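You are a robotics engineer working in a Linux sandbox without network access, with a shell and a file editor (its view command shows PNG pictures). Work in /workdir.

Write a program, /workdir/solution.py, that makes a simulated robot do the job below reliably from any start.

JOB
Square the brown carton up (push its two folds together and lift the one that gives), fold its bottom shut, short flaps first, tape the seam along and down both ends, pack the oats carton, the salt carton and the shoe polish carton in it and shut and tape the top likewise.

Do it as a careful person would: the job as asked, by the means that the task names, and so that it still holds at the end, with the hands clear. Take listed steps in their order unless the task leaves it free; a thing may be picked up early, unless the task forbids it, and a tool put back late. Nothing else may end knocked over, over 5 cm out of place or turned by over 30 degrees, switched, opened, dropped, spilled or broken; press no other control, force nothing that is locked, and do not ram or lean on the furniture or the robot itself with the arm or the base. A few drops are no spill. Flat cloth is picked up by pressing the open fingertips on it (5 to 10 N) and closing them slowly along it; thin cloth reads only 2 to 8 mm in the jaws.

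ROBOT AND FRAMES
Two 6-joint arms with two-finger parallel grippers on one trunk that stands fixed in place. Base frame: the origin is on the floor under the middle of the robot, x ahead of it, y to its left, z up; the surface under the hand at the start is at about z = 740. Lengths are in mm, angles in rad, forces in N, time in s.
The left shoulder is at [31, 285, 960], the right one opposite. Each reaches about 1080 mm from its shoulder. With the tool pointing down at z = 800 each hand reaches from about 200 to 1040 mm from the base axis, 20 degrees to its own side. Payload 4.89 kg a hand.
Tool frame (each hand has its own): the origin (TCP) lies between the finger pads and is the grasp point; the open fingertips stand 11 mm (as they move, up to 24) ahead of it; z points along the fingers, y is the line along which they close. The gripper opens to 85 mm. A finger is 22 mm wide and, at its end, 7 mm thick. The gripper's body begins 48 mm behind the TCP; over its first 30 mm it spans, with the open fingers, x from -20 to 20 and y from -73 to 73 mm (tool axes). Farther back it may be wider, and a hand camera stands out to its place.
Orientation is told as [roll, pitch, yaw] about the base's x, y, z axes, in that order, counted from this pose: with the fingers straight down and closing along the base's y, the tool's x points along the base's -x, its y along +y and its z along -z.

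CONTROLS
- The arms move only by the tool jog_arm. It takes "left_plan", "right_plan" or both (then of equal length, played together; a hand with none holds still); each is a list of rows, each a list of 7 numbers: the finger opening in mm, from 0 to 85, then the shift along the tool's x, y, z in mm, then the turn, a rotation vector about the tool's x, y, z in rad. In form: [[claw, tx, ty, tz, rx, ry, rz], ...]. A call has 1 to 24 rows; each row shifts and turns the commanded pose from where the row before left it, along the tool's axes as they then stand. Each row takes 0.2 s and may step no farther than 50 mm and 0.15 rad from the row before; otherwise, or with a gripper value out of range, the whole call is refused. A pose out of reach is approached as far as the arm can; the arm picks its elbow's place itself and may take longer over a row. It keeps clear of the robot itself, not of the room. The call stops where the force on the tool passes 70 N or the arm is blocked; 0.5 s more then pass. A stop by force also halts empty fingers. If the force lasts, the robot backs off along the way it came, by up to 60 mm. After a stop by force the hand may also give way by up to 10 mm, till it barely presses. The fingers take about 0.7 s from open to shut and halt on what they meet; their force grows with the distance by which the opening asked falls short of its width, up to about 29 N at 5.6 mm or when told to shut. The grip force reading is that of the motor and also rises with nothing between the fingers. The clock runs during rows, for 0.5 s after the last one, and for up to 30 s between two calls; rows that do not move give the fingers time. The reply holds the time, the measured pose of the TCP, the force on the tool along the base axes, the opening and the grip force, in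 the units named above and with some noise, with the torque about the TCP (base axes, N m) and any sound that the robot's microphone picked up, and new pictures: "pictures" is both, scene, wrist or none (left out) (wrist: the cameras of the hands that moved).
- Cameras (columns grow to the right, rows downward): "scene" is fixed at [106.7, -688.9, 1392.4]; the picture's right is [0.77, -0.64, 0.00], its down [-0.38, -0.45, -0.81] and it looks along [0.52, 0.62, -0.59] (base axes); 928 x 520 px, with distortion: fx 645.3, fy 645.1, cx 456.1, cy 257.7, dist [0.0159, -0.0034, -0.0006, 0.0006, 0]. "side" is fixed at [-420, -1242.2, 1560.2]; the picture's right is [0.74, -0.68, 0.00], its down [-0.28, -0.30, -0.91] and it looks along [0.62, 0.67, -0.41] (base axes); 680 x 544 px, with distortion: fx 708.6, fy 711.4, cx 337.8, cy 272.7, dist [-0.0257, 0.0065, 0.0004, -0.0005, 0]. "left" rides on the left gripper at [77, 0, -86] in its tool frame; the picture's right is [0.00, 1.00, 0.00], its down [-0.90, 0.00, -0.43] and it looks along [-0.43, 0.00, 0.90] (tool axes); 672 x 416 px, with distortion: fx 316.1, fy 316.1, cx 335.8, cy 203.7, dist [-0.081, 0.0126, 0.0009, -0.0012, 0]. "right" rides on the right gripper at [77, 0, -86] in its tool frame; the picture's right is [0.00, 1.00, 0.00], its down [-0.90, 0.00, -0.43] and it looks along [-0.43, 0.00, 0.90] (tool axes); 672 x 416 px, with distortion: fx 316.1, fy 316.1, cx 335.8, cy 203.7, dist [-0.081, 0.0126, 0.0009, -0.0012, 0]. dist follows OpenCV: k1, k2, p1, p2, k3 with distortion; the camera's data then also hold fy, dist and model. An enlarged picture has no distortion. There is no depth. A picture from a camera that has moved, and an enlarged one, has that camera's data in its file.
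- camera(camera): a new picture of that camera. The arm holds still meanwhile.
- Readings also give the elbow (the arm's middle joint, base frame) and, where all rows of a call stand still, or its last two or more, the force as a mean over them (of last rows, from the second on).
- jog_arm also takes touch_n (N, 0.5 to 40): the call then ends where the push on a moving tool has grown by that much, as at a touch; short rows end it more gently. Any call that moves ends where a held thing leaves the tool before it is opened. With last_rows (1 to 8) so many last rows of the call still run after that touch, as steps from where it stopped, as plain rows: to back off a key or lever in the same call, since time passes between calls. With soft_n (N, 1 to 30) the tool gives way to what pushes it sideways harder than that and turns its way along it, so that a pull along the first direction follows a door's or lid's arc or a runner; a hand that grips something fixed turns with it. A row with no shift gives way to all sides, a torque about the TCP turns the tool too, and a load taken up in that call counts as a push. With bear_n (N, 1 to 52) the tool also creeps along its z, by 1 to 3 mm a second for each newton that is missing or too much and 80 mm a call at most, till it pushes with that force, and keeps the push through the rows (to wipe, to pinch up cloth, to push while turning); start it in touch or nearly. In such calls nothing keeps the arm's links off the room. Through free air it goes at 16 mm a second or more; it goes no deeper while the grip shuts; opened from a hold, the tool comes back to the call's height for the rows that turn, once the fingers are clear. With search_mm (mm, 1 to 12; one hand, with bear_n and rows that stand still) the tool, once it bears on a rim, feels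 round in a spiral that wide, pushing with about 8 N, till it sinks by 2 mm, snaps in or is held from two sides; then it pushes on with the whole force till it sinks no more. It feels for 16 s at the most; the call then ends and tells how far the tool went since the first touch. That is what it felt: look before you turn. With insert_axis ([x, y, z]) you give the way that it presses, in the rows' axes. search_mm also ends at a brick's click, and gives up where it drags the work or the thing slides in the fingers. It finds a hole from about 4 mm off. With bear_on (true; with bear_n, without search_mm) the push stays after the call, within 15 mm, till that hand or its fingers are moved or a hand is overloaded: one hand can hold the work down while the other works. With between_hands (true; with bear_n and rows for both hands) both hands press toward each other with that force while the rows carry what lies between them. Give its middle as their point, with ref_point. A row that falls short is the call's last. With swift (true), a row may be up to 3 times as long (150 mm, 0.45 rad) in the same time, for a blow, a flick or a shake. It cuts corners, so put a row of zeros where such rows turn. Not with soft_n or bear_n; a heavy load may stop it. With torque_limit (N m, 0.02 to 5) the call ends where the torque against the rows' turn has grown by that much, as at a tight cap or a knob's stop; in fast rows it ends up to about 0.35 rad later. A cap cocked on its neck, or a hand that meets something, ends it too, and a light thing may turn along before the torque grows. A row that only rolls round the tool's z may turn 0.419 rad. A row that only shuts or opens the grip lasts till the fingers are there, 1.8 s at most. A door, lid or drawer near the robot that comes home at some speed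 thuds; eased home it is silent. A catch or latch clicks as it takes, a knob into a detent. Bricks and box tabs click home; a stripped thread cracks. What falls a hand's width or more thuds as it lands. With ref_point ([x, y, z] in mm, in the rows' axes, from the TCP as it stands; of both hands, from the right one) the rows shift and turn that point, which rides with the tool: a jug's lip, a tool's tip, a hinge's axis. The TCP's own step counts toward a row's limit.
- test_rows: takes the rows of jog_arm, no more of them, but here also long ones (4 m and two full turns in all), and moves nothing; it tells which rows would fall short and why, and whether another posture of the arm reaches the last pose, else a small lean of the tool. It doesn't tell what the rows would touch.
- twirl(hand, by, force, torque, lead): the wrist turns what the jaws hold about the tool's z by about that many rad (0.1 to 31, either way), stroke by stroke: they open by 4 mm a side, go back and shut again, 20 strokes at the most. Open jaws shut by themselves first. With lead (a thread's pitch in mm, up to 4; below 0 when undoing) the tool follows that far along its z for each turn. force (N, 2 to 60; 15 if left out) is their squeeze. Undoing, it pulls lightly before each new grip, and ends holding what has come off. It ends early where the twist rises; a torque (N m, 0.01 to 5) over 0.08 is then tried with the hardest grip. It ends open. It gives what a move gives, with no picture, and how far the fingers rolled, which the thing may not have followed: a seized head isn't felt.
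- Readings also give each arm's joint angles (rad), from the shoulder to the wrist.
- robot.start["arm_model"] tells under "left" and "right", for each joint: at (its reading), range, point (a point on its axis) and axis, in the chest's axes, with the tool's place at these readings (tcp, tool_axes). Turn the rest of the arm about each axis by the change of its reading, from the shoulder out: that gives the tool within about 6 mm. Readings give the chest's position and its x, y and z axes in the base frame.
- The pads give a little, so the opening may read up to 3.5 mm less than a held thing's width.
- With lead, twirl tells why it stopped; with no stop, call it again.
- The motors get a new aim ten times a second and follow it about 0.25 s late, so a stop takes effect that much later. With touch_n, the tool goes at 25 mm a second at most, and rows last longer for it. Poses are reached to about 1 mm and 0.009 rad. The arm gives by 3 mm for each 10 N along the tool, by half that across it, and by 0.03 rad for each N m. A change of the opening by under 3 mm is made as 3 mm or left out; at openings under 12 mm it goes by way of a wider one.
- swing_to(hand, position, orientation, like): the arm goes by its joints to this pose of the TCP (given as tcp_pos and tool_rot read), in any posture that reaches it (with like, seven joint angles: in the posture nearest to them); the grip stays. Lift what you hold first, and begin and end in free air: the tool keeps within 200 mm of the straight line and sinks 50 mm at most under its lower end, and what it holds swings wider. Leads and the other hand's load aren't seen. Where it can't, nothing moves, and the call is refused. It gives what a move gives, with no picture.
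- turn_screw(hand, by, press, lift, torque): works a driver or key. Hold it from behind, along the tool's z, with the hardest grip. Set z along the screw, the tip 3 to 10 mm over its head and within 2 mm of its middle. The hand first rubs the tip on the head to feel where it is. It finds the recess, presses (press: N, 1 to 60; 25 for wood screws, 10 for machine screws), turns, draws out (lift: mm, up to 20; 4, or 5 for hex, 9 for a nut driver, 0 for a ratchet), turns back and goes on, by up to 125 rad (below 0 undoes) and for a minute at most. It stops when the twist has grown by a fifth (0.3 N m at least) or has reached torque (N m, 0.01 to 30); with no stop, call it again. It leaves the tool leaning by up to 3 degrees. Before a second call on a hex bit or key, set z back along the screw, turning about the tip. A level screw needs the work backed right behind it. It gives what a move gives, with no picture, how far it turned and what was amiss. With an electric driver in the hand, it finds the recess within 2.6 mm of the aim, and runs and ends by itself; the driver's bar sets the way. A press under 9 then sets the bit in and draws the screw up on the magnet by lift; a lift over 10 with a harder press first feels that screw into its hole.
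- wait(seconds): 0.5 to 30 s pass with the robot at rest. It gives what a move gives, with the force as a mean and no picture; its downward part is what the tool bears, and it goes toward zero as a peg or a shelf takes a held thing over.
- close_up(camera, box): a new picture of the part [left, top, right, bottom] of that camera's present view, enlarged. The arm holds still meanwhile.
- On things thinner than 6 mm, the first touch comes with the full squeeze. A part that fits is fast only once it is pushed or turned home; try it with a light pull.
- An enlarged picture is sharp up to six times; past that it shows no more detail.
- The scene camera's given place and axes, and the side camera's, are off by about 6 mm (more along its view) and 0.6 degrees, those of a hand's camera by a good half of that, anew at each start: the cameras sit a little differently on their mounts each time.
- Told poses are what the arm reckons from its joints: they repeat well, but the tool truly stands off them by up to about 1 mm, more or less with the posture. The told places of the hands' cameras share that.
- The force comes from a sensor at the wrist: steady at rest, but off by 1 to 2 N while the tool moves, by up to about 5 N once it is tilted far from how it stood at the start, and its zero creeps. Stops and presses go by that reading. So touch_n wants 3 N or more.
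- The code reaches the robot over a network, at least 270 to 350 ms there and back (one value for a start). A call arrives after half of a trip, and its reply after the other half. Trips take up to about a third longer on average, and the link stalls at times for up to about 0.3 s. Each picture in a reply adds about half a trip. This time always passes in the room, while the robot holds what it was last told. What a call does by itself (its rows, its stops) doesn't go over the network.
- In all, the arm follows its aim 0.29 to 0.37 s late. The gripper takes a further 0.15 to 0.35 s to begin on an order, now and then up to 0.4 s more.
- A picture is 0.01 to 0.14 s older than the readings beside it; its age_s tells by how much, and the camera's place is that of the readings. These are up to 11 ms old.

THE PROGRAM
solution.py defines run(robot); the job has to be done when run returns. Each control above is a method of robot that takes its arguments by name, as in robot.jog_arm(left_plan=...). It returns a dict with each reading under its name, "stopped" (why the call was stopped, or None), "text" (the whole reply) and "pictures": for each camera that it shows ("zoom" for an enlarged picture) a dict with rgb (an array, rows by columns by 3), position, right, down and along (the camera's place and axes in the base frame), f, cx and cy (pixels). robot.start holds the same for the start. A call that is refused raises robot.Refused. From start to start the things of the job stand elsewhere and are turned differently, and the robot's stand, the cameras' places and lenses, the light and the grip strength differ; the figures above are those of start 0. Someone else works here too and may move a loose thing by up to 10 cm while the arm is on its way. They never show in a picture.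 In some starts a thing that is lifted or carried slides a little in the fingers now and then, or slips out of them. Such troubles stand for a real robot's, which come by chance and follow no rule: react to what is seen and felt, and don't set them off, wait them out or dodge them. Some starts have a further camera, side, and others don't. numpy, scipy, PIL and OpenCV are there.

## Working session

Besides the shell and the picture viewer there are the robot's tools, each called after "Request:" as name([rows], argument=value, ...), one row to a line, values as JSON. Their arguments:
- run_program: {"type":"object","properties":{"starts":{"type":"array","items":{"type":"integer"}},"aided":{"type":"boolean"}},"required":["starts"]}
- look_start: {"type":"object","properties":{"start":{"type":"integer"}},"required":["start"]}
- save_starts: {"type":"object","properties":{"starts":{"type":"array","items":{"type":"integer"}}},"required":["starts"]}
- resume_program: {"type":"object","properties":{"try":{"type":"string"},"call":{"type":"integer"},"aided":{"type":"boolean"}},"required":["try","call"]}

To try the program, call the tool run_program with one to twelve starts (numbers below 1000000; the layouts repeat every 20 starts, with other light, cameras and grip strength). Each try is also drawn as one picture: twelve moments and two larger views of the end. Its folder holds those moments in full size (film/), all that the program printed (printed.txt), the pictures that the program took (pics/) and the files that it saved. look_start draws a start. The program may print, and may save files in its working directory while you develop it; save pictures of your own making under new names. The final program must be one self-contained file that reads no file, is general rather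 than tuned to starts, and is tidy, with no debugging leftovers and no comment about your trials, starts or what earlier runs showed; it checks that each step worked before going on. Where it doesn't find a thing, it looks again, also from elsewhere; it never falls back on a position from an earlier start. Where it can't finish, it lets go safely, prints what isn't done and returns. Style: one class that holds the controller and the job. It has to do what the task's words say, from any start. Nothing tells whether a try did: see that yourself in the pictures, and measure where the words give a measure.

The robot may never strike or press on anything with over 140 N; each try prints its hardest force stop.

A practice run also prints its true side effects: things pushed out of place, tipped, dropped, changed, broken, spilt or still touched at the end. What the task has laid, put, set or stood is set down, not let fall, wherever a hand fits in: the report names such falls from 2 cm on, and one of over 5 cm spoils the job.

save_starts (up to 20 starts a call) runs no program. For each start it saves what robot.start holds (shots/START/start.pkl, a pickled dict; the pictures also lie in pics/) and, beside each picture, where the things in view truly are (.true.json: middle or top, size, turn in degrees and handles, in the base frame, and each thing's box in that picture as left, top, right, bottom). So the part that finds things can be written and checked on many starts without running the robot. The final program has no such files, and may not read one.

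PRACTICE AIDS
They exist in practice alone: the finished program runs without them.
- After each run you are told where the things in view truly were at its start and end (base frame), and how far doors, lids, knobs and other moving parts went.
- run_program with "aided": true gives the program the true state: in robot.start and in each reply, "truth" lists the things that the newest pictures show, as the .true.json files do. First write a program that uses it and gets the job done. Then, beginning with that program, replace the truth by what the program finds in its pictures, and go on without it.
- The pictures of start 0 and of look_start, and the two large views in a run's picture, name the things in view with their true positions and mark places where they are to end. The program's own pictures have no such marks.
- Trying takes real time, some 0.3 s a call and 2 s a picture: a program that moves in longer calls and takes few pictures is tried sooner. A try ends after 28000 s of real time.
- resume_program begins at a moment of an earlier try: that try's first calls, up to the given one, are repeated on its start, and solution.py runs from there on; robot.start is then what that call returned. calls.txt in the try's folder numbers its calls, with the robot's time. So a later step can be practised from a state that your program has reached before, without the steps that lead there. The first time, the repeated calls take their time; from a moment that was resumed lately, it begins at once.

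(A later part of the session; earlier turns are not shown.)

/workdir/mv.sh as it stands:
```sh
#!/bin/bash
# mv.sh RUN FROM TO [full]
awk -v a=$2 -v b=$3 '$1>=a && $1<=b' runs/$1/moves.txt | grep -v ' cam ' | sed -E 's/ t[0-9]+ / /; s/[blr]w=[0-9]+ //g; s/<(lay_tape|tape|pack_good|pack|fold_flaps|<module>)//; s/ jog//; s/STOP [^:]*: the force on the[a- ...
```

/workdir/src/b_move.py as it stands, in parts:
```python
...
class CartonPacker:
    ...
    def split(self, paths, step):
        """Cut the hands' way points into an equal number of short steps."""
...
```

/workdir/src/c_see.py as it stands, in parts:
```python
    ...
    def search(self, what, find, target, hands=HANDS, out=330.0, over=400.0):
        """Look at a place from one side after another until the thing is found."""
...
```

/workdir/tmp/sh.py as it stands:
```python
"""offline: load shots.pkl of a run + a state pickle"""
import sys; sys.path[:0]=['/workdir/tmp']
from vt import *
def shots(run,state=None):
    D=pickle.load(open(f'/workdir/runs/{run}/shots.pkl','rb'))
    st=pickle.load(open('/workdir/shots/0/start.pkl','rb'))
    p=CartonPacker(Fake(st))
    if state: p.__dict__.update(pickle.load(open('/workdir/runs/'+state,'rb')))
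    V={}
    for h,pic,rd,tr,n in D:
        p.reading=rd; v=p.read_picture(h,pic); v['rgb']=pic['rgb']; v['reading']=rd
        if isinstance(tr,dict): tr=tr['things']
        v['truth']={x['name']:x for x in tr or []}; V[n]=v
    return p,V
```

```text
truly, at the end (base frame, mm): brown carton middle [663.0, -117.0, 792.0], turned -45.0 degrees; oats carton middle [545.0, -121.0, 767.0], turned 35.0 degrees; brown carton inside top [602.0, -178.0, 748.0], turned -45.0 degrees; salt carton middle [657.0, -241.0, 765.0], turned -131.0 degrees; shoe polish carton middle [601.0, -180.0, 758.0], turned 46.0 degrees; brown carton left top flap middle [547.0, -123.0, 839.0], turned to 89.8 degrees (shut 90.0, open 0.0); brown carton left wall middle [516.0, -92.0, 792.0], turned to 89.8 degrees (shut 90.0, open 0.0); brown carton right top flap middle [658.0, -234.0, 839.0], turned to 89.8 degrees (shut 90.0, open 0.0); brown carton right wall middle [688.0, -265.0, 792.0], turned to 89.8 degrees (shut 90.0, open 0.0); brown carton front top flap middle [633.0, -147.0, 843.0], turned to 90.1 degrees (shut 90.0, open 0.0); brown carton back top flap middle [571.0, -210.0, 843.0], turned to 89.9 degrees (shut 90.0, open 0.0); brown carton left bottom flap middle [547.0, -123.0, 745.0], turned to 89.7 degrees (shut 90.0, open 0.0); red tape gun middle [711.0, -502.0, 769.0], turned 10.0 degrees; brown carton back wall middle [541.0, -240.0, 792.0], turned to 90.2 degrees (shut 90.0, open 0.0); brown carton right bottom flap middle [658.0, -234.0, 745.0], turned to 89.7 degrees (shut 90.0, open 0.0); brown carton front bottom flap middle [633.0, -147.0, 742.0], turned to 90.0 degrees (shut 90.0, open 0.0)
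truly, parts that move: brown carton back wall turns from 90 (shut) to 0 (open) degrees: 178 at the start, 50.7 to 178 on the way, 90.2 at the end; brown carton back bottom flap turns from 90 (shut) to 0 (open) degrees: 0 at the start, 0 to 90.3 on the way, 90 at the end; brown carton right bottom flap turns from 90 (shut) to 0 (open) degrees: -0 at the start, -0 to 99.1 on the way, 89.7 at the end; brown carton back top flap turns from 90 (shut) to 0 (open) degrees: 0 at the start, -0.2 to 90.3 on the way, 89.9 at the end; brown carton left bottom flap turns from 90 (shut) to 0 (open) degrees: 0 at the start, 0 to 97.5 on the way, 89.7 at the end; brown carton left wall turns from 90 (shut) to 0 (open) degrees: 2 at the start, 2 to 129.3 on the way, 89.8 at the end; brown carton front bottom flap turns from 90 (shut) to 0 (open) degrees: 0 at the start, -0.7 to 90.3 on the way, 90 at the end; brown carton right wall turns from 90 (shut) to 0 (open) degrees: 2 at the start, 2 to 129.3 on the way, 89.8 at the end
9; 28; 44; 70; 149; 175; 272; 298; [362 put_gun_back<tape: a held thing left the fingers] [368 draw_gun 0] 382;

start 146: the program ran to its end; ended at 992 s after 369 calls; force stops 0; side effects: none; picture: runs/079_start146/film.png
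truly, at the start (base frame, mm): brown carton middle [645.0, -230.0, 742.0], turned -90.0 degrees; oats carton middle [727.0, 35.0, 760.0], turned -97.0 degrees; brown carton inside top [600.0, -230.0, 828.0], turned -90.0 degrees; salt carton middle [844.0, 33.0, 758.0], turned 64.0 degrees; shoe polish carton middle [638.0, 44.0, 755.0], turned 102.0 degrees; brown carton back bottom flap middle [551.0, -400.0, 752.0], turned to 0.0 degrees (shut 90.0, open 0.0); brown carton right bottom flap middle [555.0, -435.0, 745.0], turned to -0.0 degrees (shut 90.0, open 0.0); brown carton back wall middle [645.0, -400.0, 752.0], turned to 178.0 degrees (shut 90.0, open 0.0); brown carton right wall middle [645.0, -435.0, 745.0], turned to 2.0 degrees (shut 90.0, open 0.0); brown carton front bottom flap middle [551.0, -230.0, 742.0], turned to 0.0 degrees (shut 90.0, open 0.0); eight tile middle [640.0, 310.0, 777.0], turned -90.0 degrees; brown carton left bottom flap middle [555.0, -195.0, 749.0], turned to 0.0 degrees (shut 90.0, open 0.0); brown carton back top flap middle [739.0, -400.0, 752.0], turned to 0.0 degrees (shut 90.0, open 0.0); brown carton right top flap middle [735.0, -435.0, 745.0], turned to -0.0 degrees (shut 90.0, open 0.0); seven tile middle [710.0, 310.0, 777.0], turned -90.0 degrees; brown carton left wall middle [645.0, -195.0, 749.0], turned to 2.0 degrees (shut 90.0, open 0.0)
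truly, at the end (base frame, mm): brown carton middle [666.0, -128.0, 792.0], turned -45.0 degrees; oats carton middle [546.0, -132.0, 767.0], turned -144.0 degrees; brown carton inside top [604.0, -189.0, 748.0], turned -45.0 degrees; salt carton middle [667.0, -238.0, 765.0], turned -115.0 degrees; shoe polish carton middle [603.0, -193.0, 758.0], turned 45.0 degrees; brown carton left top flap middle [549.0, -133.0, 839.0], turned to 89.8 degrees (shut 90.0, open 0.0); brown carton left wall middle [518.0, -103.0, 792.0], turned to 89.8 degrees (shut 90.0, open 0.0); brown carton right top flap middle [660.0, -245.0, 839.0], turned to 89.8 degrees (shut 90.0, open 0.0); brown carton right wall middle [690.0, -276.0, 792.0], turned to 89.8 degrees (shut 90.0, open 0.0); brown carton front top flap middle [635.0, -158.0, 843.0], turned to 90.1 degrees (shut 90.0, open 0.0); brown carton back top flap middle [573.0, -220.0, 843.0], turned to 89.8 degrees (shut 90.0, open 0.0); brown carton left bottom flap middle [549.0, -133.0, 745.0], turned to 89.7 degrees (shut 90.0, open 0.0); brown carton back wall middle [543.0, -250.0, 792.0], turned to 90.2 degrees (shut 90.0, open 0.0); brown carton right bottom flap middle [660.0, -245.0, 745.0], turned to 89.7 degrees (shut 90.0, open 0.0); brown carton front bottom flap middle [635.0, -158.0, 742.0], turned to 90.0 degrees (shut 90.0, open 0.0); brown carton back bottom flap middle [573.0, -220.0, 742.0], turned to 90.0 degrees (shut 90.0, open 0.0)
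truly, parts that move: brown carton back bottom flap turns from 90 (shut) to 0 (open) degrees: 0 at the start, 0 to 90.3 on the way, 90 at the end; brown carton right bottom flap turns from 90 (shut) to 0 (open) degrees: -0 at the start, -0 to 97.3 on the way, 89.7 at the end; brown carton back wall turns from 90 (shut) to 0 (open) degrees: 178 at the start, 50.7 to 178 on the way, 90.2 at the end; brown carton right wall turns from 90 (shut) to 0 (open) degrees: 2 at the start, 2 to 129.3 on the way, 89.8 at the end; brown carton front bottom flap turns from 90 (shut) to 0 (open) degrees: 0 at the start, -0.6 to 90.3 on the way, 90 at the end; brown carton left bottom flap turns from 90 (shut) to 0 (open) degrees: 0 at the start, 0 to 96 on the way, 89.7 at the end; brown carton back top flap turns from 90 (shut) to 0 (open) degrees: 0 at the start, -0.3 to 90.3 on the way, 89.8 at the end; brown carton right top flap turns from 90 (shut) to 0 (open) degrees: -0 at the start, -0 to 98.4 on the way, 89.8 at the end
9; 28; 45; 71; 145; 171; 268; 294; 369;

start 147: the program ran to its end; ended at 990 s after 369 calls; force stops 0; side effects: none; picture: runs/079_start147/film.png
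truly, at the start (base frame, mm): brown carton middle [645.0, -80.0, 742.0], turned -90.0 degrees; oats carton middle [693.0, 189.0, 760.0], turned -106.0 degrees; brown carton inside top [600.0, -80.0, 828.0], turned -90.0 degrees; salt carton middle [531.0, 269.0, 758.0], turned -70.0 degrees; shoe polish carton middle [530.0, 133.0, 755.0], turned 98.0 degrees; seven tile middle [710.0, 460.0, 777.0], turned -90.0 degrees; eight tile middle [640.0, 460.0, 777.0], turned -90.0 degrees; brown carton back bottom flap middle [551.0, -250.0, 752.0], turned to 0.0 degrees (shut 90.0, open 0.0); brown carton front bottom flap middle [551.0, -80.0, 742.0], turned to 0.0 degrees (shut 90.0, open 0.0); six tile middle [710.0, 510.0, 777.0], turned -90.0 degrees; brown carton left bottom flap middle [555.0, -45.0, 749.0], turned to 0.0 degrees (shut 90.0, open 0.0); brown carton right bottom flap middle [555.0, -285.0, 745.0], turned to -0.0 degrees (shut 90.0, open 0.0); three tile middle [640.0, 510.0, 777.0], turned -90.0 degrees; brown carton back wall middle [645.0, -250.0, 752.0], turned to 178.0 degrees (shut 90.0, open 0.0); brown carton left wall middle [645.0, -45.0, 749.0], turned to 2.0 degrees (shut 90.0, open 0.0); brown carton right wall middle [645.0, -285.0, 745.0], turned to 2.0 degrees (shut 90.0, open 0.0)
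truly, at the end (base frame, mm): brown carton middle [675.0, -116.0, 792.0], turned -44.0 degrees; oats carton middle [555.0, -122.0, 767.0], turned 37.0 degrees; brown carton inside top [614.0, -178.0, 748.0], turned -44.0 degrees; salt carton middle [675.0, -238.0, 765.0], turned 55.0 degrees; shoe polish carton middle [614.0, -181.0, 758.0], turned 49.0 degrees; brown carton left top flap middle [558.0, -123.0, 839.0], turned to 89.8 degrees (shut 90.0, open 0.0); brown carton left wall middle [527.0, -93.0, 792.0], turned to 89.8 degrees (shut 90.0, open 0.0); brown carton right top flap middle [670.0, -233.0, 839.0], turned to 89.8 degrees (shut 90.0, open 0.0); brown carton right wall middle [701.0, -263.0, 792.0], turned to 89.8 degrees (shut 90.0, open 0.0); brown carton front top flap middle [645.0, -147.0, 843.0], turned to 90.1 degrees (shut 90.0, open 0.0); brown carton back top flap middle [584.0, -209.0, 843.0], turned to 89.9 degrees (shut 90.0, open 0.0); brown carton left bottom flap middle [558.0, -123.0, 745.0], turned to 89.7 degrees (shut 90.0, open 0.0); red tape gun middle [676.0, -521.0, 769.0], turned 11.0 degrees; brown carton back wall middle [554.0, -240.0, 792.0], turned to 90.2 degrees (shut 90.0, open 0.0); brown carton right bottom flap middle [670.0, -233.0, 745.0], turned to 89.7 degrees (shut 90.0, open 0.0); brown carton front bottom flap middle [645.0, -147.0, 742.0], turned to 90.0 degrees (shut 90.0, open 0.0)
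truly, parts that move: brown carton back bottom flap turns from 90 (shut) to 0 (open) degrees: 0 at the start, 0 to 90.3 on the way, 90 at the end; brown carton front bottom flap turns from 90 (shut) to 0 (open) degrees: 0 at the start, -0.7 to 90.3 on the way, 90 at the end; brown carton left bottom flap turns from 90 (shut) to 0 (open) degrees: 0 at the start, 0 to 97.4 on the way, 89.7 at the end; brown carton right bottom flap turns from 90 (shut) to 0 (open) degrees: -0 at the start, -0 to 97.7 on the way, 89.7 at the end; brown carton back wall turns from 90 (shut) to 0 (open) degrees: 178 at the start, 50.4 to 178 on the way, 90.2 at the end; brown carton left wall turns from 90 (shut) to 0 (open) degrees: 2 at the start, 2 to 129.6 on the way, 89.8 at the end; brown carton right wall turns from 90 (shut) to 0 (open) degrees: 2 at the start, 2 to 129.6 on the way, 89.8 at the end; brown carton left top flap turns from 90 (shut) to 0 (open) degrees: 0 at the start, 0 to 97.2 on the way, 89.8 at the end
9; 28; 44; 70; 145; 171; 272; 298; 369;

start 148: the program ran to its end; ended at 989 s after 373 calls; force stops 0; side effects: none; picture: runs/079_start148/film.png
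truly, at the start (base frame, mm): brown carton middle [578.0, -122.0, 742.0], turned -102.0 degrees; oats carton middle [595.0, 112.0, 760.0], turned 172.0 degrees; brown carton inside top [535.0, -112.0, 828.0], turned -102.0 degrees; salt carton middle [618.0, 214.0, 758.0], turned -138.0 degrees; shoe polish carton middle [472.0, 100.0, 755.0], turned -74.0 degrees; brown carton back wall middle [544.0, -288.0, 752.0], turned to 178.0 degrees (shut 90.0, open 0.0); brown carton back top flap middle [636.0, -307.0, 752.0], turned to 0.0 degrees (shut 90.0, open 0.0); brown carton back bottom flap middle [452.0, -269.0, 752.0], turned to 0.0 degrees (shut 90.0, open 0.0); brown carton right bottom flap middle [448.0, -304.0, 745.0], turned to -0.0 degrees (shut 90.0, open 0.0); eight tile middle [590.0, 460.0, 777.0], turned -90.0 degrees; seven tile middle [660.0, 460.0, 777.0], turned -90.0 degrees; brown carton front top flap middle [670.0, -141.0, 742.0], turned to 0.0 degrees (shut 90.0, open 0.0); brown carton left wall middle [585.0, -87.0, 749.0], turned to 2.0 degrees (shut 90.0, open 0.0); brown carton left top flap middle [673.0, -105.0, 749.0], turned to 0.0 degrees (shut 90.0, open 0.0); brown carton front bottom flap middle [486.0, -102.0, 742.0], turned to 0.0 degrees (shut 90.0, open 0.0); brown carton left bottom flap middle [497.0, -69.0, 749.0], turned to 0.0 degrees (shut 90.0, open 0.0)
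truly, at the end (base frame, mm): brown carton middle [674.0, -187.0, 792.0], turned -56.0 degrees; oats carton middle [557.0, -171.0, 767.0], turned 24.0 degrees; brown carton inside top [602.0, -237.0, 748.0], turned -56.0 degrees; salt carton middle [650.0, -306.0, 765.0], turned 45.0 degrees; shoe polish carton middle [599.0, -239.0, 758.0], turned -144.0 degrees; brown carton left top flap middle [558.0, -172.0, 839.0], turned to 89.8 degrees (shut 90.0, open 0.0); brown carton left wall middle [533.0, -136.0, 792.0], turned to 89.8 degrees (shut 90.0, open 0.0); brown carton right top flap middle [647.0, -302.0, 839.0], turned to 89.8 degrees (shut 90.0, open 0.0); brown carton right wall middle [671.0, -337.0, 792.0], turned to 89.8 degrees (shut 90.0, open 0.0); brown carton front top flap middle [638.0, -212.0, 843.0], turned to 90.1 degrees (shut 90.0, open 0.0); brown carton back top flap middle [566.0, -262.0, 843.0], turned to 89.8 degrees (shut 90.0, open 0.0); red tape gun middle [727.0, -533.0, 769.0], turned 1.0 degrees; brown carton left bottom flap middle [558.0, -172.0, 745.0], turned to 89.7 degrees (shut 90.0, open 0.0); brown carton back wall middle [531.0, -286.0, 792.0], turned to 90.2 degrees (shut 90.0, open 0.0); brown carton right bottom flap middle [647.0, -302.0, 745.0], turned to 89.7 degrees (shut 90.0, open 0.0); leaflet middle [871.0, -243.0, 873.0], turned -90.0 degrees
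truly, parts that move: brown carton back wall turns from 90 (shut) to 0 (open) degrees: 178 at the start, 50.8 to 178 on the way, 90.2 at the end; brown carton back top flap turns from 90 (shut) to 0 (open) degrees: 0 at the start, -3.3 to 90.3 on the way, 89.8 at the end; brown carton back bottom flap turns from 90 (shut) to 0 (open) degrees: 0 at the start, 0 to 90.3 on the way, 90 at the end; brown carton right bottom flap turns from 90 (shut) to 0 (open) degrees: -0 at the start, -0 to 97.5 on the way, 89.7 at the end; brown carton front top flap turns from 90 (shut) to 0 (open) degrees: 0 at the start, -0.7 to 90.3 on the way, 90.1 at the end; brown carton left wall turns from 90 (shut) to 0 (open) degrees: 2 at the start, 2 to 129.2 on the way, 89.8 at the end; brown carton left top flap turns from 90 (shut) to 0 (open) degrees: 0 at the start, 0 to 95.6 on the way, 89.8 at the end; brown carton front bottom flap turns from 90 (shut) to 0 (open) degrees: 0 at the start, -0.6 to 90.3 on the way, 90 at the end
9; 28; 44; 70; 141; 167; 258; [277 fold_far_flap<attempt: a long flap stands open] 302; 373;

start 149: the program ran to its end; ended at 998 s after 361 calls; force stops 0; side effects: none; picture: runs/079_start149/film.png
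truly, at the start (base frame, mm): brown carton middle [587.0, -87.0, 742.0], turned -88.0 degrees; oats carton middle [748.0, 194.0, 760.0], turned 175.0 degrees; brown carton inside top [542.0, -88.0, 828.0], turned -88.0 degrees; salt carton middle [589.0, 142.0, 758.0], turned -57.0 degrees; shoe polish carton middle [475.0, 185.0, 755.0], turned 145.0 degrees; brown carton back wall middle [593.0, -256.0, 752.0], turned to 178.0 degrees (shut 90.0, open 0.0); brown carton back top flap middle [687.0, -253.0, 752.0], turned to 0.0 degrees (shut 90.0, open 0.0); brown carton back bottom flap middle [499.0, -260.0, 752.0], turned to 0.0 degrees (shut 90.0, open 0.0); brown carton right bottom flap middle [505.0, -295.0, 745.0], turned to -0.0 degrees (shut 90.0, open 0.0); brown carton front top flap middle [680.0, -83.0, 742.0], turned to 0.0 degrees (shut 90.0, open 0.0); brown carton left wall middle [585.0, -51.0, 749.0], turned to 2.0 degrees (shut 90.0, open 0.0); brown carton left top flap middle [675.0, -48.0, 749.0], turned to 0.0 degrees (shut 90.0, open 0.0); brown carton front bottom flap middle [493.0, -90.0, 742.0], turned to 0.0 degrees (shut 90.0, open 0.0); brown carton left bottom flap middle [495.0, -55.0, 749.0], turned to 0.0 degrees (shut 90.0, open 0.0); eight tile middle [590.0, 460.0, 777.0], turned -90.0 degrees; leaflet middle [930.0, -168.0, 873.0], turned -95.0 degrees
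truly, at the end (base frame, mm): brown carton middle [666.0, -117.0, 792.0], turned -45.0 degrees; oats carton middle [543.0, -123.0, 767.0], turned 41.0 degrees; brown carton inside top [605.0, -178.0, 748.0], turned -45.0 degrees; salt carton middle [662.0, -240.0, 765.0], turned -130.0 degrees; shoe polish carton middle [603.0, -182.0, 758.0], turned 45.0 degrees; brown carton left top flap middle [549.0, -122.0, 839.0], turned to 89.8 degrees (shut 90.0, open 0.0); brown carton left wall middle [519.0, -91.0, 792.0], turned to 89.9 degrees (shut 90.0, open 0.0); brown carton right top flap middle [660.0, -234.0, 839.0], turned to 89.8 degrees (shut 90.0, open 0.0); brown carton right wall middle [690.0, -265.0, 792.0], turned to 89.9 degrees (shut 90.0, open 0.0); brown carton back top flap middle [573.0, -208.0, 843.0], turned to 89.8 degrees (shut 90.0, open 0.0); brown carton front top flap middle [636.0, -147.0, 843.0], turned to 90.1 degrees (shut 90.0, open 0.0); brown carton left bottom flap middle [549.0, -122.0, 745.0], turned to 89.7 degrees (shut 90.0, open 0.0); red tape gun middle [730.0, -485.0, 769.0], turned -7.0 degrees; brown carton right bottom flap middle [660.0, -234.0, 745.0], turned to 89.7 degrees (shut 90.0, open 0.0); brown carton back wall middle [543.0, -239.0, 792.0], turned to 90.1 degrees (shut 90.0, open 0.0); brown carton back bottom flap middle [573.0, -208.0, 742.0], turned to 90.0 degrees (shut 90.0, open 0.0)
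truly, parts that move: brown carton back wall turns from 90 (shut) to 0 (open) degrees: 178 at the start, 51 to 178 on the way, 90.1 at the end; brown carton back top flap turns from 90 (shut) to 0 (open) degrees: 0 at the start, -0.4 to 90.3 on the way, 89.8 at the end; brown carton back bottom flap turns from 90 (shut) to 0 (open) degrees: 0 at the start, 0 to 90.3 on the way, 90 at the end; brown carton right bottom flap turns from 90 (shut) to 0 (open) degrees: -0 at the start, -0 to 98.5 on the way, 89.7 at the end; brown carton front top flap turns from 90 (shut) to 0 (open) degrees: 0 at the start, -0.1 to 90.3 on the way, 90.1 at the end; brown carton left wall turns from 90 (shut) to 0 (open) degrees: 2 at the start, 2 to 129 on the way, 89.9 at the end; brown carton left top flap turns from 90 (shut) to 0 (open) degrees: 0 at the start, 0 to 97 on the way, 89.8 at the end; brown carton front bottom flap turns from 90 (shut) to 0 (open) degrees: 0 at the start, -0.5 to 90.3 on the way, 90 at the end
9; 28; 44; 70; 141; 167; 264; 290; 361;
```

```bash
cd /workdir; (./mv.sh 079_start140 134 147; echo; ./mv.sh 079_start140 270 304) | cut -c1-190| sed 's/y-4[45].0//'
```

```text
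134 wai press mean l[2.5 0.4 15.3] r[-2.1 -0.6 0.3] 
135 press | r[343 -61 1033] F[-5.5 3. 2.4] g22/28 c[551.5 -269. 876. ]  
136 wai press mean l[2.6 -0.1 15.2] r[-5.3 2.5 1.8] 
137 press | r[343 -61 1032] F[-2.3 -0.4 0.2] g22/28 c[551.5 -269. 876. ]  
138 wai press mean l[2.5 0.2 15.4] r[-1.8 -0.4 0.1] 
139 press | r[343 -61 1032] F[-4.3 1.9 1.2] g22/28 c[551.5 -269. 876. ]  
140 wai press mean l[2.8 -0.1 15.3] r[-4.2 1.9 1. ] 
141 press | r[343 -62 1032] F[-1.1 0.2 -1.5] g22/28 c[551.5 -269. 876. ]  
142 wai press mean l[2.2 0.1 15.4] r[-1.4 0.1 -1.3] 
143 press | r[343 -62 1032] F[-4.9 3.1 2. ] g22/28 c[551.5 -269.5 876. ]  
144 wai press mean l[2.9 -0.2 15.2] r[-4.5 2.7 1.6] 
145 lift_gun_off | r[310 -28 1040] F[1.8 -3.4 0. ] g22/28 c[551.5 -269.5 876. ]  @red [352 -64 1032 -45 90]
146 lift_gun_off | r[310 -27 1089] F[1.4 -3.9 -0.7] g22/28 c[551.5 -269.5 876. ]  @red [352 -64 1082 -45 90]

270 grip<force_at | l[720 82 768] F[2. 0.7 0.8] g71/0  
271 grip<force_at | l[720 82 768] F[1.8 0.7 0.7] g68/0  
272 grip<force_at | l[720 82 768] F[1.8 0.7 0.7] g65/0  
273 grip<force_at | l[720 82 768] F[1.8 0.8 0.4] g62/0  
274 grip<force_at | l[720 82 768] F[1.9 0.8 0.7] g59/0  
275 grip<force_at | l[720 82 768] F[2.1 0.8 0.6] g53/8  
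276 travel<set_good_in | l[720 81 984] F[0.8 0.7 -0.1] g50/0 STOP row 5 (left hand): the held thing left the tool c[550.5 -270. 792.5]  heard=thud
277 travel<look_inside | l[539 -282 1010] F[1.6 1.3 0.6] g85/0 c[550. -270. 793.]  
279 travel<look | r[395 -426 1157] F[3.1 -1.1 0.7] g85/0 c[550. -270. 793.]  
280 see upright [552.9 -268.2 793.6] y-46.2 sh91 [0.9 0.8 4.5 -1.4] met 0.88 | c[550. -270. 793.]  
281 travel<look_inside | l[539 -282 1010] F[1.5 1.2 0.4] g85/0 c[550. -270. 793.]  
283 travel<look | l[700 102 1027] F[1.1 1. 0.6] g85/0 c[550.5 -270. 792.5]  
285 travel<take_good | l[719 81 894] F[1.5 0.5 0.7] g74/0 c[550.5 -270. 792.5]  
286 take_good | l[720 81 800] F[1.3 0.6 0.6] g74/0  
287 take_good | l[719 82 768] F[1.4 0.6 0.8] g74/0  
289 grip<force_at | l[719 82 768] F[1.4 0.7 0.7] g71/0  
290 grip<force_at | l[719 82 768] F[1.5 0.4 0.7] g68/0  
291 grip<force_at | l[719 82 768] F[1.2 0.6 0.8] g65/0  
292 grip<force_at | l[719 82 768] F[1.4 0.5 0.7] g62/0  
293 grip<force_at | l[719 82 768] F[1.5 0.5 0.8] g59/0  
294 grip<force_at | l[719 82 769] F[1.5 0.4 1.4] g53/7  @oats[712 93 760 119 0]
295 travel<set_good_in | l[511 -253 996] F[1.7 1.5 0.4] g53/9 c[497.5 -365.5 793. ] y-22.0 @oats[508 -255 951 44 59]
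296 set_good_in | l[511 -254 878] F[1.6 0.9 -0.1] g52/9 c[485. -396.5 793. ] y-13.0 @oats[507 -258 833 42 64]
297 set_good_in | l[513 -255 852] F[1. 0.3 1.8] g52/9 TOUCH [485. -398. 793.] y-13.0 @oats[509 -259 807 43 64]
298 set_good_in | l[511 -254 994] F[1.6 0.6 -1.1] g52/8 c[485. -398. 793.] y-13.0 @oats[507 -258 949 43 64]
299 travel<look | r[395 -427 1157] F[3.4 0. 1.5] g85/0 c[485. -398. 793.] y-13.0 
301 travel<look | r[552 -492 1158] F[2.8 -0.1 -0.5] g85/0 c[485. -398. 793.] y-13.0 
303 travel<look | r[327 -308 1245] F[1.8 -0.7 0.4] g85/0 c[485. -398. 793.] y-13.0 
```

View /workdir/runs/079_start140/film.png

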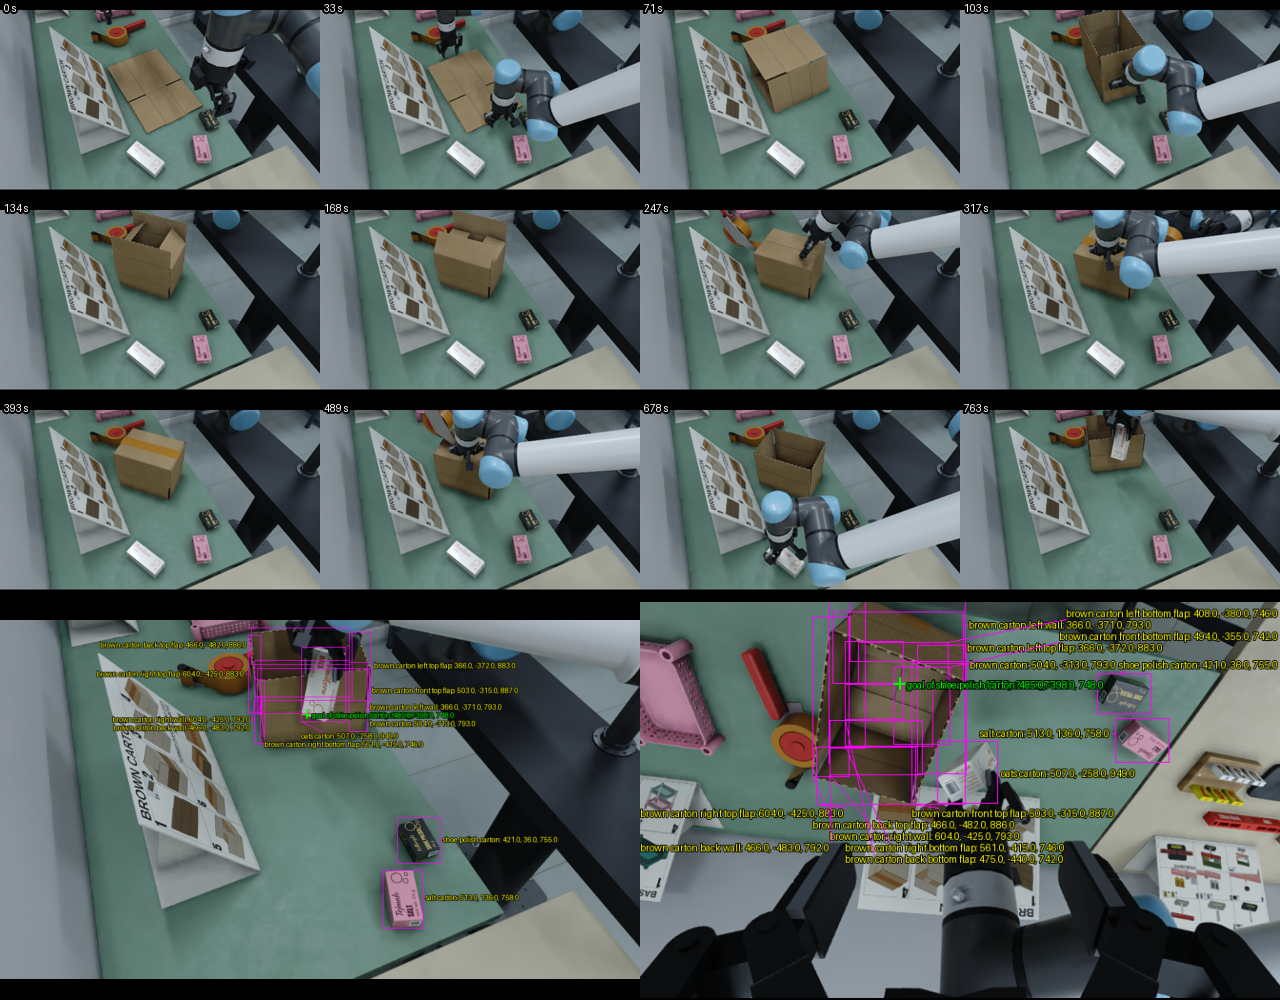

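```bash
cd /workdir; (./mv.sh 079_start142 82 128 | grep -v "wai press\|travel<look"; echo ...; ./mv.sh 079_start142 200 251| grep -v "wai press\|travel<look") | cut -c1-200| sed 's/y-4[2345].0//; s/c\[[^]]*\]//; s/  */ /g'
```

```text
82 grip_gun<take_gun | r[590 -495 772] F[-1.3 -1. 2.4] g60/0 
83 grip<grip_gun | r[590 -495 772] F[-1.8 -0.8 2.2] g22/40 
85 tape | r[612 -561 859] F[1. 2.8 -2.3] g22/40 @red [591 -516 838 94 21]
86 tape | r[653 -448 858] F[-1.3 -0.6 -5.8] g22/39 @red [633 -493 837 -135 21]
87 tape | r[606 -496 963] F[0.6 2.7 3. ] g0/32 STOP row 10 (right hand): the held thing left the to @red [658 -401 769 -130 0]
88 leave_flaps | l[561 -124 1011] F[0.4 -0.2 0.7] g85/0 STOP row 4 (left hand): the held thing left the tool 
89 leave_flaps | l[561 25 1065] F[0.5 -0.8 0.9] g85/0 | r[606 -496 962] F[1.1 2.5 2.5] g0/33 
90 grip<let_go | r[606 -496 962] F[0.8 2.7 2.4] g60/0 
91 let_go<recover_gun | r[562 -541 1028] F[0.7 2.4 2.6] g60/0 
96 travel<draw_aside | r[644 -435 924] F[1.1 2.2 2.1] g0/32 
97 draw_aside<draw_aside | r[644 -435 867] F[0.3 2.4 1.9] g0/32 
98 draw_aside<draw_aside | r[643 -435 824] F[0.8 3. 2.3] g0/30 TOUCH [607. -172.5 876. ] 
99 stroke<draw_aside | r[658 -510 824] F[-0.4 7.9 16.1] g0/30 @red [673 -476 769 -130 0]
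100 draw_aside<draw_aside | r[657 -511 848] F[1.1 3. 1. ] g0/32 
101 grip<let_go | r[657 -511 849] F[1. 3.1 1.2] g60/0 
102 let_go<recover_gun | r[661 -549 930] F[1.4 2.3 0.8] g60/0 
107 travel<draw_gun | r[706 -416 829] F[0.5 0.6 0.4] g72/0 
108 grip_gun<draw_gun | r[704 -416 769] F[-0.2 0.4 0.3] g72/0 
109 grip<grip_gun | r[704 -416 769] F[-0.3 0.6 0.3] g22/40 
110 draw_gun<draw_gun | r[592 -576 816] F[-0.5 -0.4 -4.3] g22/40 @red [587 -510 802 80 12]
111 draw_gun<draw_gun | r[578 -493 771] F[-0.3 0.7 -3.9] g22/40 @red [645 -480 771 -4 1]
112 grip<let_go | r[577 -493 771] F[0.5 0.5 -0.1] g60/0 
113 let_go<recover_gun | r[577 -493 861] F[0.2 0.3 -0.3] g60/0 
121 see bottom up [609.3 -172.7 876.9] y-44.7 sh91 [79.5 85.9 52.3 53.6] met 0.87 | 
122 travel<hold_flaps | l[560 -124 1013] F[0.7 -0.7 1.3] g85/0 
123 wai hold_flaps mean l[0.8 -0.6 1.1] r[0.7 2.5 0.8] 
124 hold_flaps | l[561 -124 948] F[0.7 -0.5 10.9] g87/4 
125 press<hold_flaps | l[560 -125 941] F[2.4 -1.7 16.8] g88/7 
...
203 travel<take_gun | r[594 -516 1071] F[0.3 -0.6 1.3] g60/0 
204 travel<take_gun | r[593 -493 840] F[-1.4 -0.8 2. ] g60/0 
205 grip_gun<take_gun | r[595 -493 771] F[-1. -0.3 2.1] g60/0 
206 grip<grip_gun | r[594 -493 771] F[-1.1 -0.6 1.5] g22/40 
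208 tape | r[575 -547 858] F[1.6 1.3 1.7] g0/29 STOP row 17 (right hand): the held thing left the to @red [616 -557 769 50 0]
209 leave_flaps | l[562 23 1062] F[0.4 -1.1 0.7] g85/0 
210 grip<let_go | r[575 -547 858] F[0.8 1.3 1.9] g60/0 
211 let_go<recover_gun | r[549 -574 939] F[0.7 1.5 2.2] g60/0 
215 travel<draw_gun | r[588 -616 1070] F[-0.1 0.1 0.5] g72/0 
216 travel<draw_gun | r[590 -617 829] F[0.2 0.6 0.1] g72/0 
217 grip_gun<draw_gun | r[589 -618 769] F[0.1 0.6 0.6] g72/0 
218 grip<grip_gun | r[589 -618 769] F[0.7 -0.4 0.8] g22/40 
219 draw_gun<draw_gun | r[582 -492 773] F[-1.4 2. 5.3] g22/40 @red [649 -479 769 -4 0]
220 grip<let_go | r[582 -492 774] F[0.4 0.3 0.3] g60/0 
221 let_go<recover_gun | r[581 -492 861] F[-0.1 0.7 -0.5] g60/0 
229 see bottom up [613.1 -175.1 876.9] y-43.7 sh90 [90. 90. 86.2 93. ] met 0.81 | 
230 travel<hold_flaps | l[564 -129 1013] F[0.7 -0.4 0.9] g85/0 
231 wai hold_flaps mean l[0.6 -0.7 1. ] r[1.5 2.4 0.8] 
232 hold_flaps | l[562 -126 944] F[0.5 -0.2 1.8] g85/0 
233 press<hold_flaps | l[563 -126 942] F[-1.3 1.3 18.9] g86/2 
237 travel<take_gun | r[598 -514 1071] F[-0.1 -0.7 1.5] g60/0 
238 travel<take_gun | r[597 -491 841] F[-1.3 -1.6 1.6] g60/0 
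239 grip_gun<take_gun | r[598 -492 772] F[-1. -0.8 2.3] g60/0 
240 grip<grip_gun | r[598 -492 772] F[-2.1 -1.9 4.7] g22/40 
242 tape | r[625 -563 858] F[1.6 3.2 -2.9] g22/40 @red [605 -519 837 94 21]
243 tape | r[663 -451 859] F[-0.6 -1.2 -5.7] g22/40 @red [645 -496 838 -134 21]
244 tape | r[833 -390 1017] F[3.6 1.8 -2.2] g22/40 @red [778 -360 888 142 88]
246 put_gun_back | r[739 -436 884] F[-0.8 0.5 -3.2] g22/40 @red [625 -506 830 -156 27]
247 put_gun_back | r[578 -629 882] F[1.5 2.7 -0.9] g22/40 @red [600 -497 829 73 26]
248 put_gun_back | r[524 -486 790] F[-2. -0.6 0.8] g22/40 @red [668 -479 785 -4 7]
249 put_gun_back | r[523 -488 766] F[-1.2 -1.3 1.5] g22/40 @red [667 -479 772 -3 2]
250 grip<let_go | r[523 -488 765] F[-0.8 -0.4 1.7] g60/0 @red [666 -479 769 -3 0]
251 let_go<put_gun_back | r[483 -486 806] F[-0.4 -0.6 1.1] g60/0 REACH row 5 (row 5: the arm would meet the robot's body; short by 8.0 mm and 0.0 rad) c[610.5 -174.5 876.
```

View /workdir/runs/079_start142/film.png

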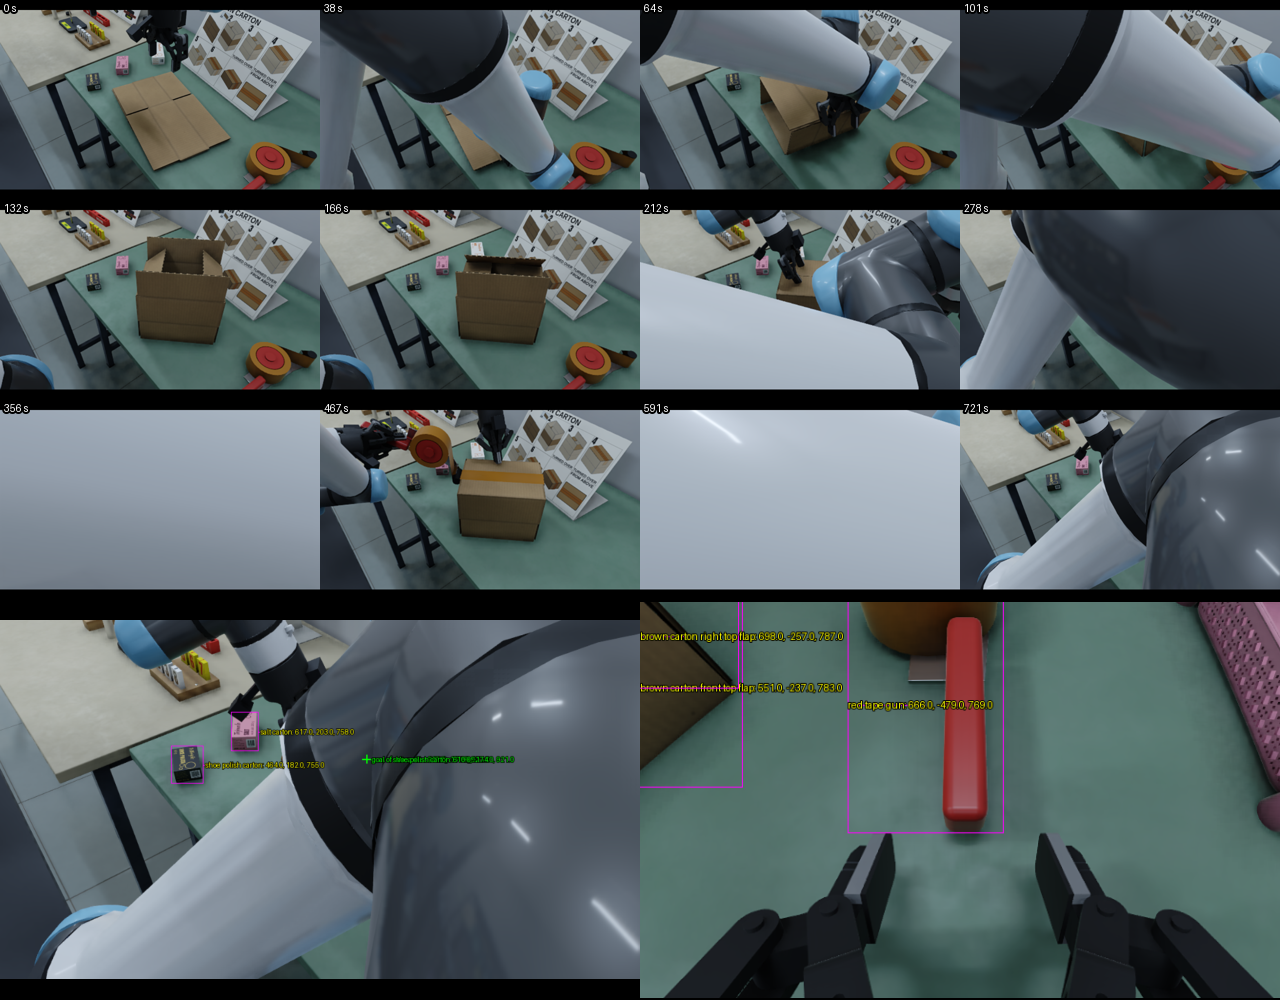

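```bash
cd /workdir; ./mv.sh 079_start142 136 193 | grep -v "travel<look" | cut -c1-170| sed 's/y-4[2345].0//; s/c\[[^]]*\]//; s/  */ /g; s/wai press mean l\[[^]]*\]/w/' | grep -v "^[0-9]* press |" ; cd tmp; python - <<'E'
from sh import *
p,V=shots('079_start142')
ns=[n for n in V if n in(192,193)]; print(sorted(V)[-22:])
cv2.imwrite('m.png',np.hstack([V[n]['rgb'][...,::-1] for n in ns]))
E
```

```text
136 tape | r[824 -388 1016] F[1. 4.9 -0.9] g22/40 @red [817 -375 965 134 91]
138 lay_tape | r[811 -376 1016] F[0.9 4.3 -1.6] g22/40 @red [803 -363 965 135 90]
139 wai lay_tape mean l[1. -1.6 16.9] r[0.6 4.4 -1.3] 
141 w r[1.3 4.2 -1.5] 
143 w r[3.3 1.9 -1.8] 
145 w r[6. 1.1 -1.1] 
146 roll | r[778 -343 1106] F[1.8 4. -1.6] g22/39 heard=rip, rip @red [777 -337 1052 134 91]
147 roll | r[750 -316 1119] F[0.8 3.7 -1.9] g22/40 @red [751 -310 1059 130 92]
148 wai lay_tape mean l[0.9 -1.2 16.7] r[0.6 3.8 -1.9] 
150 w r[2.6 2.6 6.8] 
151 roll | r[705 -273 1117] F[4.7 0.2 9.4] g22/40 heard=rip, rip @red [706 -267 1057 131 92]
152 lay_tape | l[566 -118 975] F[0.2 -1.1 1. ] g0/30 STOP row 3 (left hand): the held thing left the tool heard=rip
153 lay_tape | l[644 -109 967] F[0. 0. 0.7] g0/32 | r[705 -271 1115] F[1.9 3. 7.1] g22/40 
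154 wai lay_tape mean l[-0.3 0.3 0.7] r[2.3 2.5 8. ] 
156 w r[1.8 2.9 7.4] 
158 w r[1.6 2.8 7. ] 
160 w r[1.6 3.1 6.6] 
162 w r[1.5 3.2 6.6] 
163 roll | r[620 -190 1115] F[3.2 2.3 8.8] g22/40 heard=rip, rip, rip @red [620 -184 1055 131 91]
164 roll | r[603 -173 1115] F[4. 1.5 9.1] g22/40 heard=rip @red [603 -167 1056 132 91]
165 roll | r[523 -93 1143] F[-0.1 1.9 -1.4] g22/40 @red [543 -107 1088 -32 91]
166 roll | r[444 -15 1109] F[-1.5 0.8 -0.7] g22/40 @red [481 -46 1074 -42 91]
167 roll | r[388 39 1029] F[-3. 1.2 3.8] g22/40 heard=rip @red [433 1 1022 -43 91]
168 wai lay_tape mean l[-1.4 0.6 17.5] r[-3.1 1.5 3.9] 
170 w r[-10.4 8.6 8.4] 
172 w r[-6.5 4.5 5.5] 
174 w r[-8.6 6.2 6.6] 
175 roll | r[393 34 988] F[-4.7 1.8 -0.1] g22/40 heard=rip @red [438 -4 979 -44 90]
176 roll | r[427 2 1036] F[-1.4 0.3 -1.8] g22/40 @red [467 -32 1008 -44 90]
177 roll | r[440 -12 1049] F[-1. 2. -1.5] g22/40 @red [478 -43 1014 -44 90]
178 roll | r[451 -22 1057] F[-3.4 3.3 0.2] g22/40 heard=snap @red [486 -51 1018 -44 90]
179 lift_gun_off | r[416 12 1064] F[-0.4 0.7 -1.3] g22/40 @red [451 -17 1025 -43 90]
180 lift_gun_off | r[416 12 1154] F[-0.3 0.4 -1.6] g22/40 @red [452 -17 1115 -43 90]
182 lift_gun_off | r[814 -378 1152] F[0.4 4.2 -1.2] g22/40 @red [815 -374 1092 136 90]
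183 put_gun_back | r[669 -458 861] F[-0.7 1.1 -5.8] g22/40 @red [631 -499 838 -151 20]
184 put_gun_back | r[591 -567 861] F[1.4 2.4 -2.4] g22/40 @red [585 -512 838 79 20]
185 put_gun_back | r[587 -493 790] F[-1.1 -0.8 -1.9] g22/40 @red [646 -479 786 -4 1]
186 put_gun_back | r[586 -493 773] F[-1.6 -0.4 -0.3] g22/40 TOUCH [610. -173.5 876. ] @red [646 -479 770 -4 0]
187 grip<let_go | r[587 -493 773] F[-1. -0.9 1.5] g60/0 
188 let_go<put_gun_back | r[522 -488 835] F[-1.1 -0.8 1.9] g60/0 
189 leave_flaps | l[646 41 1074] F[0. -1. 0.7] g0/32 
[106, 116, 118, 119, 121, 128, 133, 137, 181, 192, 193, 195, 202, 207, 214, 224, 226, 227, 229, 236, 241, 245]
```

View /workdir/tmp/m.png

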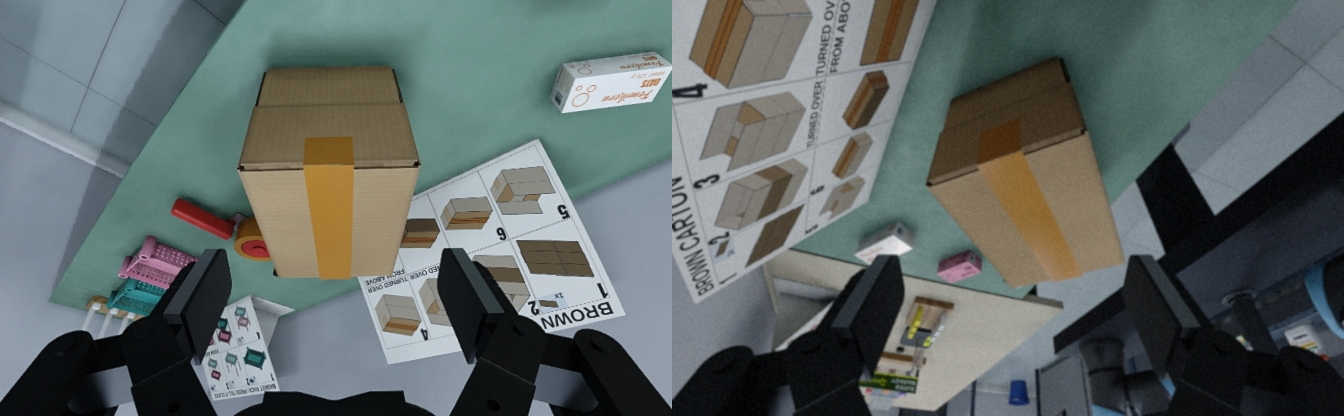

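```bash
cd /workdir; cat > tmp/wall.py <<'E'
import re,sys,glob,numpy as np
def F(l,h='r'):
    m=re.search(r'r\[[^]]*\] F\[([^]]*)\]',l) if 'wai' not in l[:9] else re.search(r' r\[([^]]*)\]',l)
    return np.array(m.group(1).split(),float) if m else None
def Pz(l):
    m=re.search(r'\| r\[([^]]*)\]',l); return np.array(m.group(1).split(),float)
u=np.array([.707,-.707,0])
for d in sorted(sum((glob.glob('/workdir/runs/%s*'%a) for a in sys.argv[1:]),[])):
    L=open(d+'/moves.txt').read().split('\n'); I=[i for i,l in enumerate(L) if re.match(r'\d+ wai lay_tape',l)]
    for k in range(0,len(I)-3,4):
        o=d[-3:]
        for i,sg in((I[k],1),(I[k+3],-1)):
            f0=F(L[i]); j=i+1; s=[]
            while 'press' in L[j]:
                if 'wai' in L[j]: s.append('%.1f'%(sg*(F(L[j])-f0)@u))
                j+=1
            o+=' | '+' '.join(s)
            if sg<0: o+=' -> %.1f (free %.1f)'%(sg*(F(L[j])-f0)@u, sg*(f0-F(L[I[k+1]]))@u)
        print(o)
E
python tmp/wall.py 079
```

```text
140 | -0.2 5.4 6.6 | 0.2 8.3 4.6 7.7 4.5 8.9 4.4 7.7 4.5 8.5 -> -0.3 (free 1.2)
140 | -0.6 5.2 7.4 | 3.4 6.9 -> 5.9 (free 1.2)
141 | -0.1 5.8 | 6.8 -> 7.5 (free -0.6)
141 | 0.8 4.7 5.6 | 7.0 -> 8.8 (free -1.3)
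142 | 0.6 3.7 6.2 | 10.2 4.5 7.2 -> 1.3 (free 1.0)
143 | 0.1 4.3 7.1 | 0.7 4.6 6.0 -> 7.5 (free -1.7)
143 | -0.5 5.4 6.3 | 0.6 5.2 7.1 -> 8.5 (free -1.3)
144 | -0.6 6.1 | 6.4 -> 6.9 (free -0.6)
144 | -0.6 4.3 6.6 | 6.9 -> 7.4 (free 0.2)
145 | -0.1 4.2 5.9 | 3.1 6.4 -> 6.8 (free -0.1)
145 | -0.3 5.4 6.8 | 4.9 7.1 -> 8.5 (free 0.4)
146 | 0.4 3.2 6.6 | 6.4 -> 4.7 (free -2.5)
146 | 0.4 3.6 5.0 6.5 | 6.9 -> 3.3 (free -2.3)
147 | -0.3 5.5 5.7 | 6.2 -> 5.6 (free -1.1)
147 | -0.1 4.9 5.9 | 6.8 -> 7.9 (free -1.4)
148 | 1.7 5.3 6.1 | 6.1 -> 7.8 (free 0.2)
148 | -0.2 6.0 | 4.9 7.0 -> 6.6 (free -0.1)
149 | 2.7 4.5 6.4 | 5.2 7.2 -> 6.9 (free -0.9)
149 | 0.8 5.5 6.7 | 7.0 -> 7.0 (free -0.8)
```

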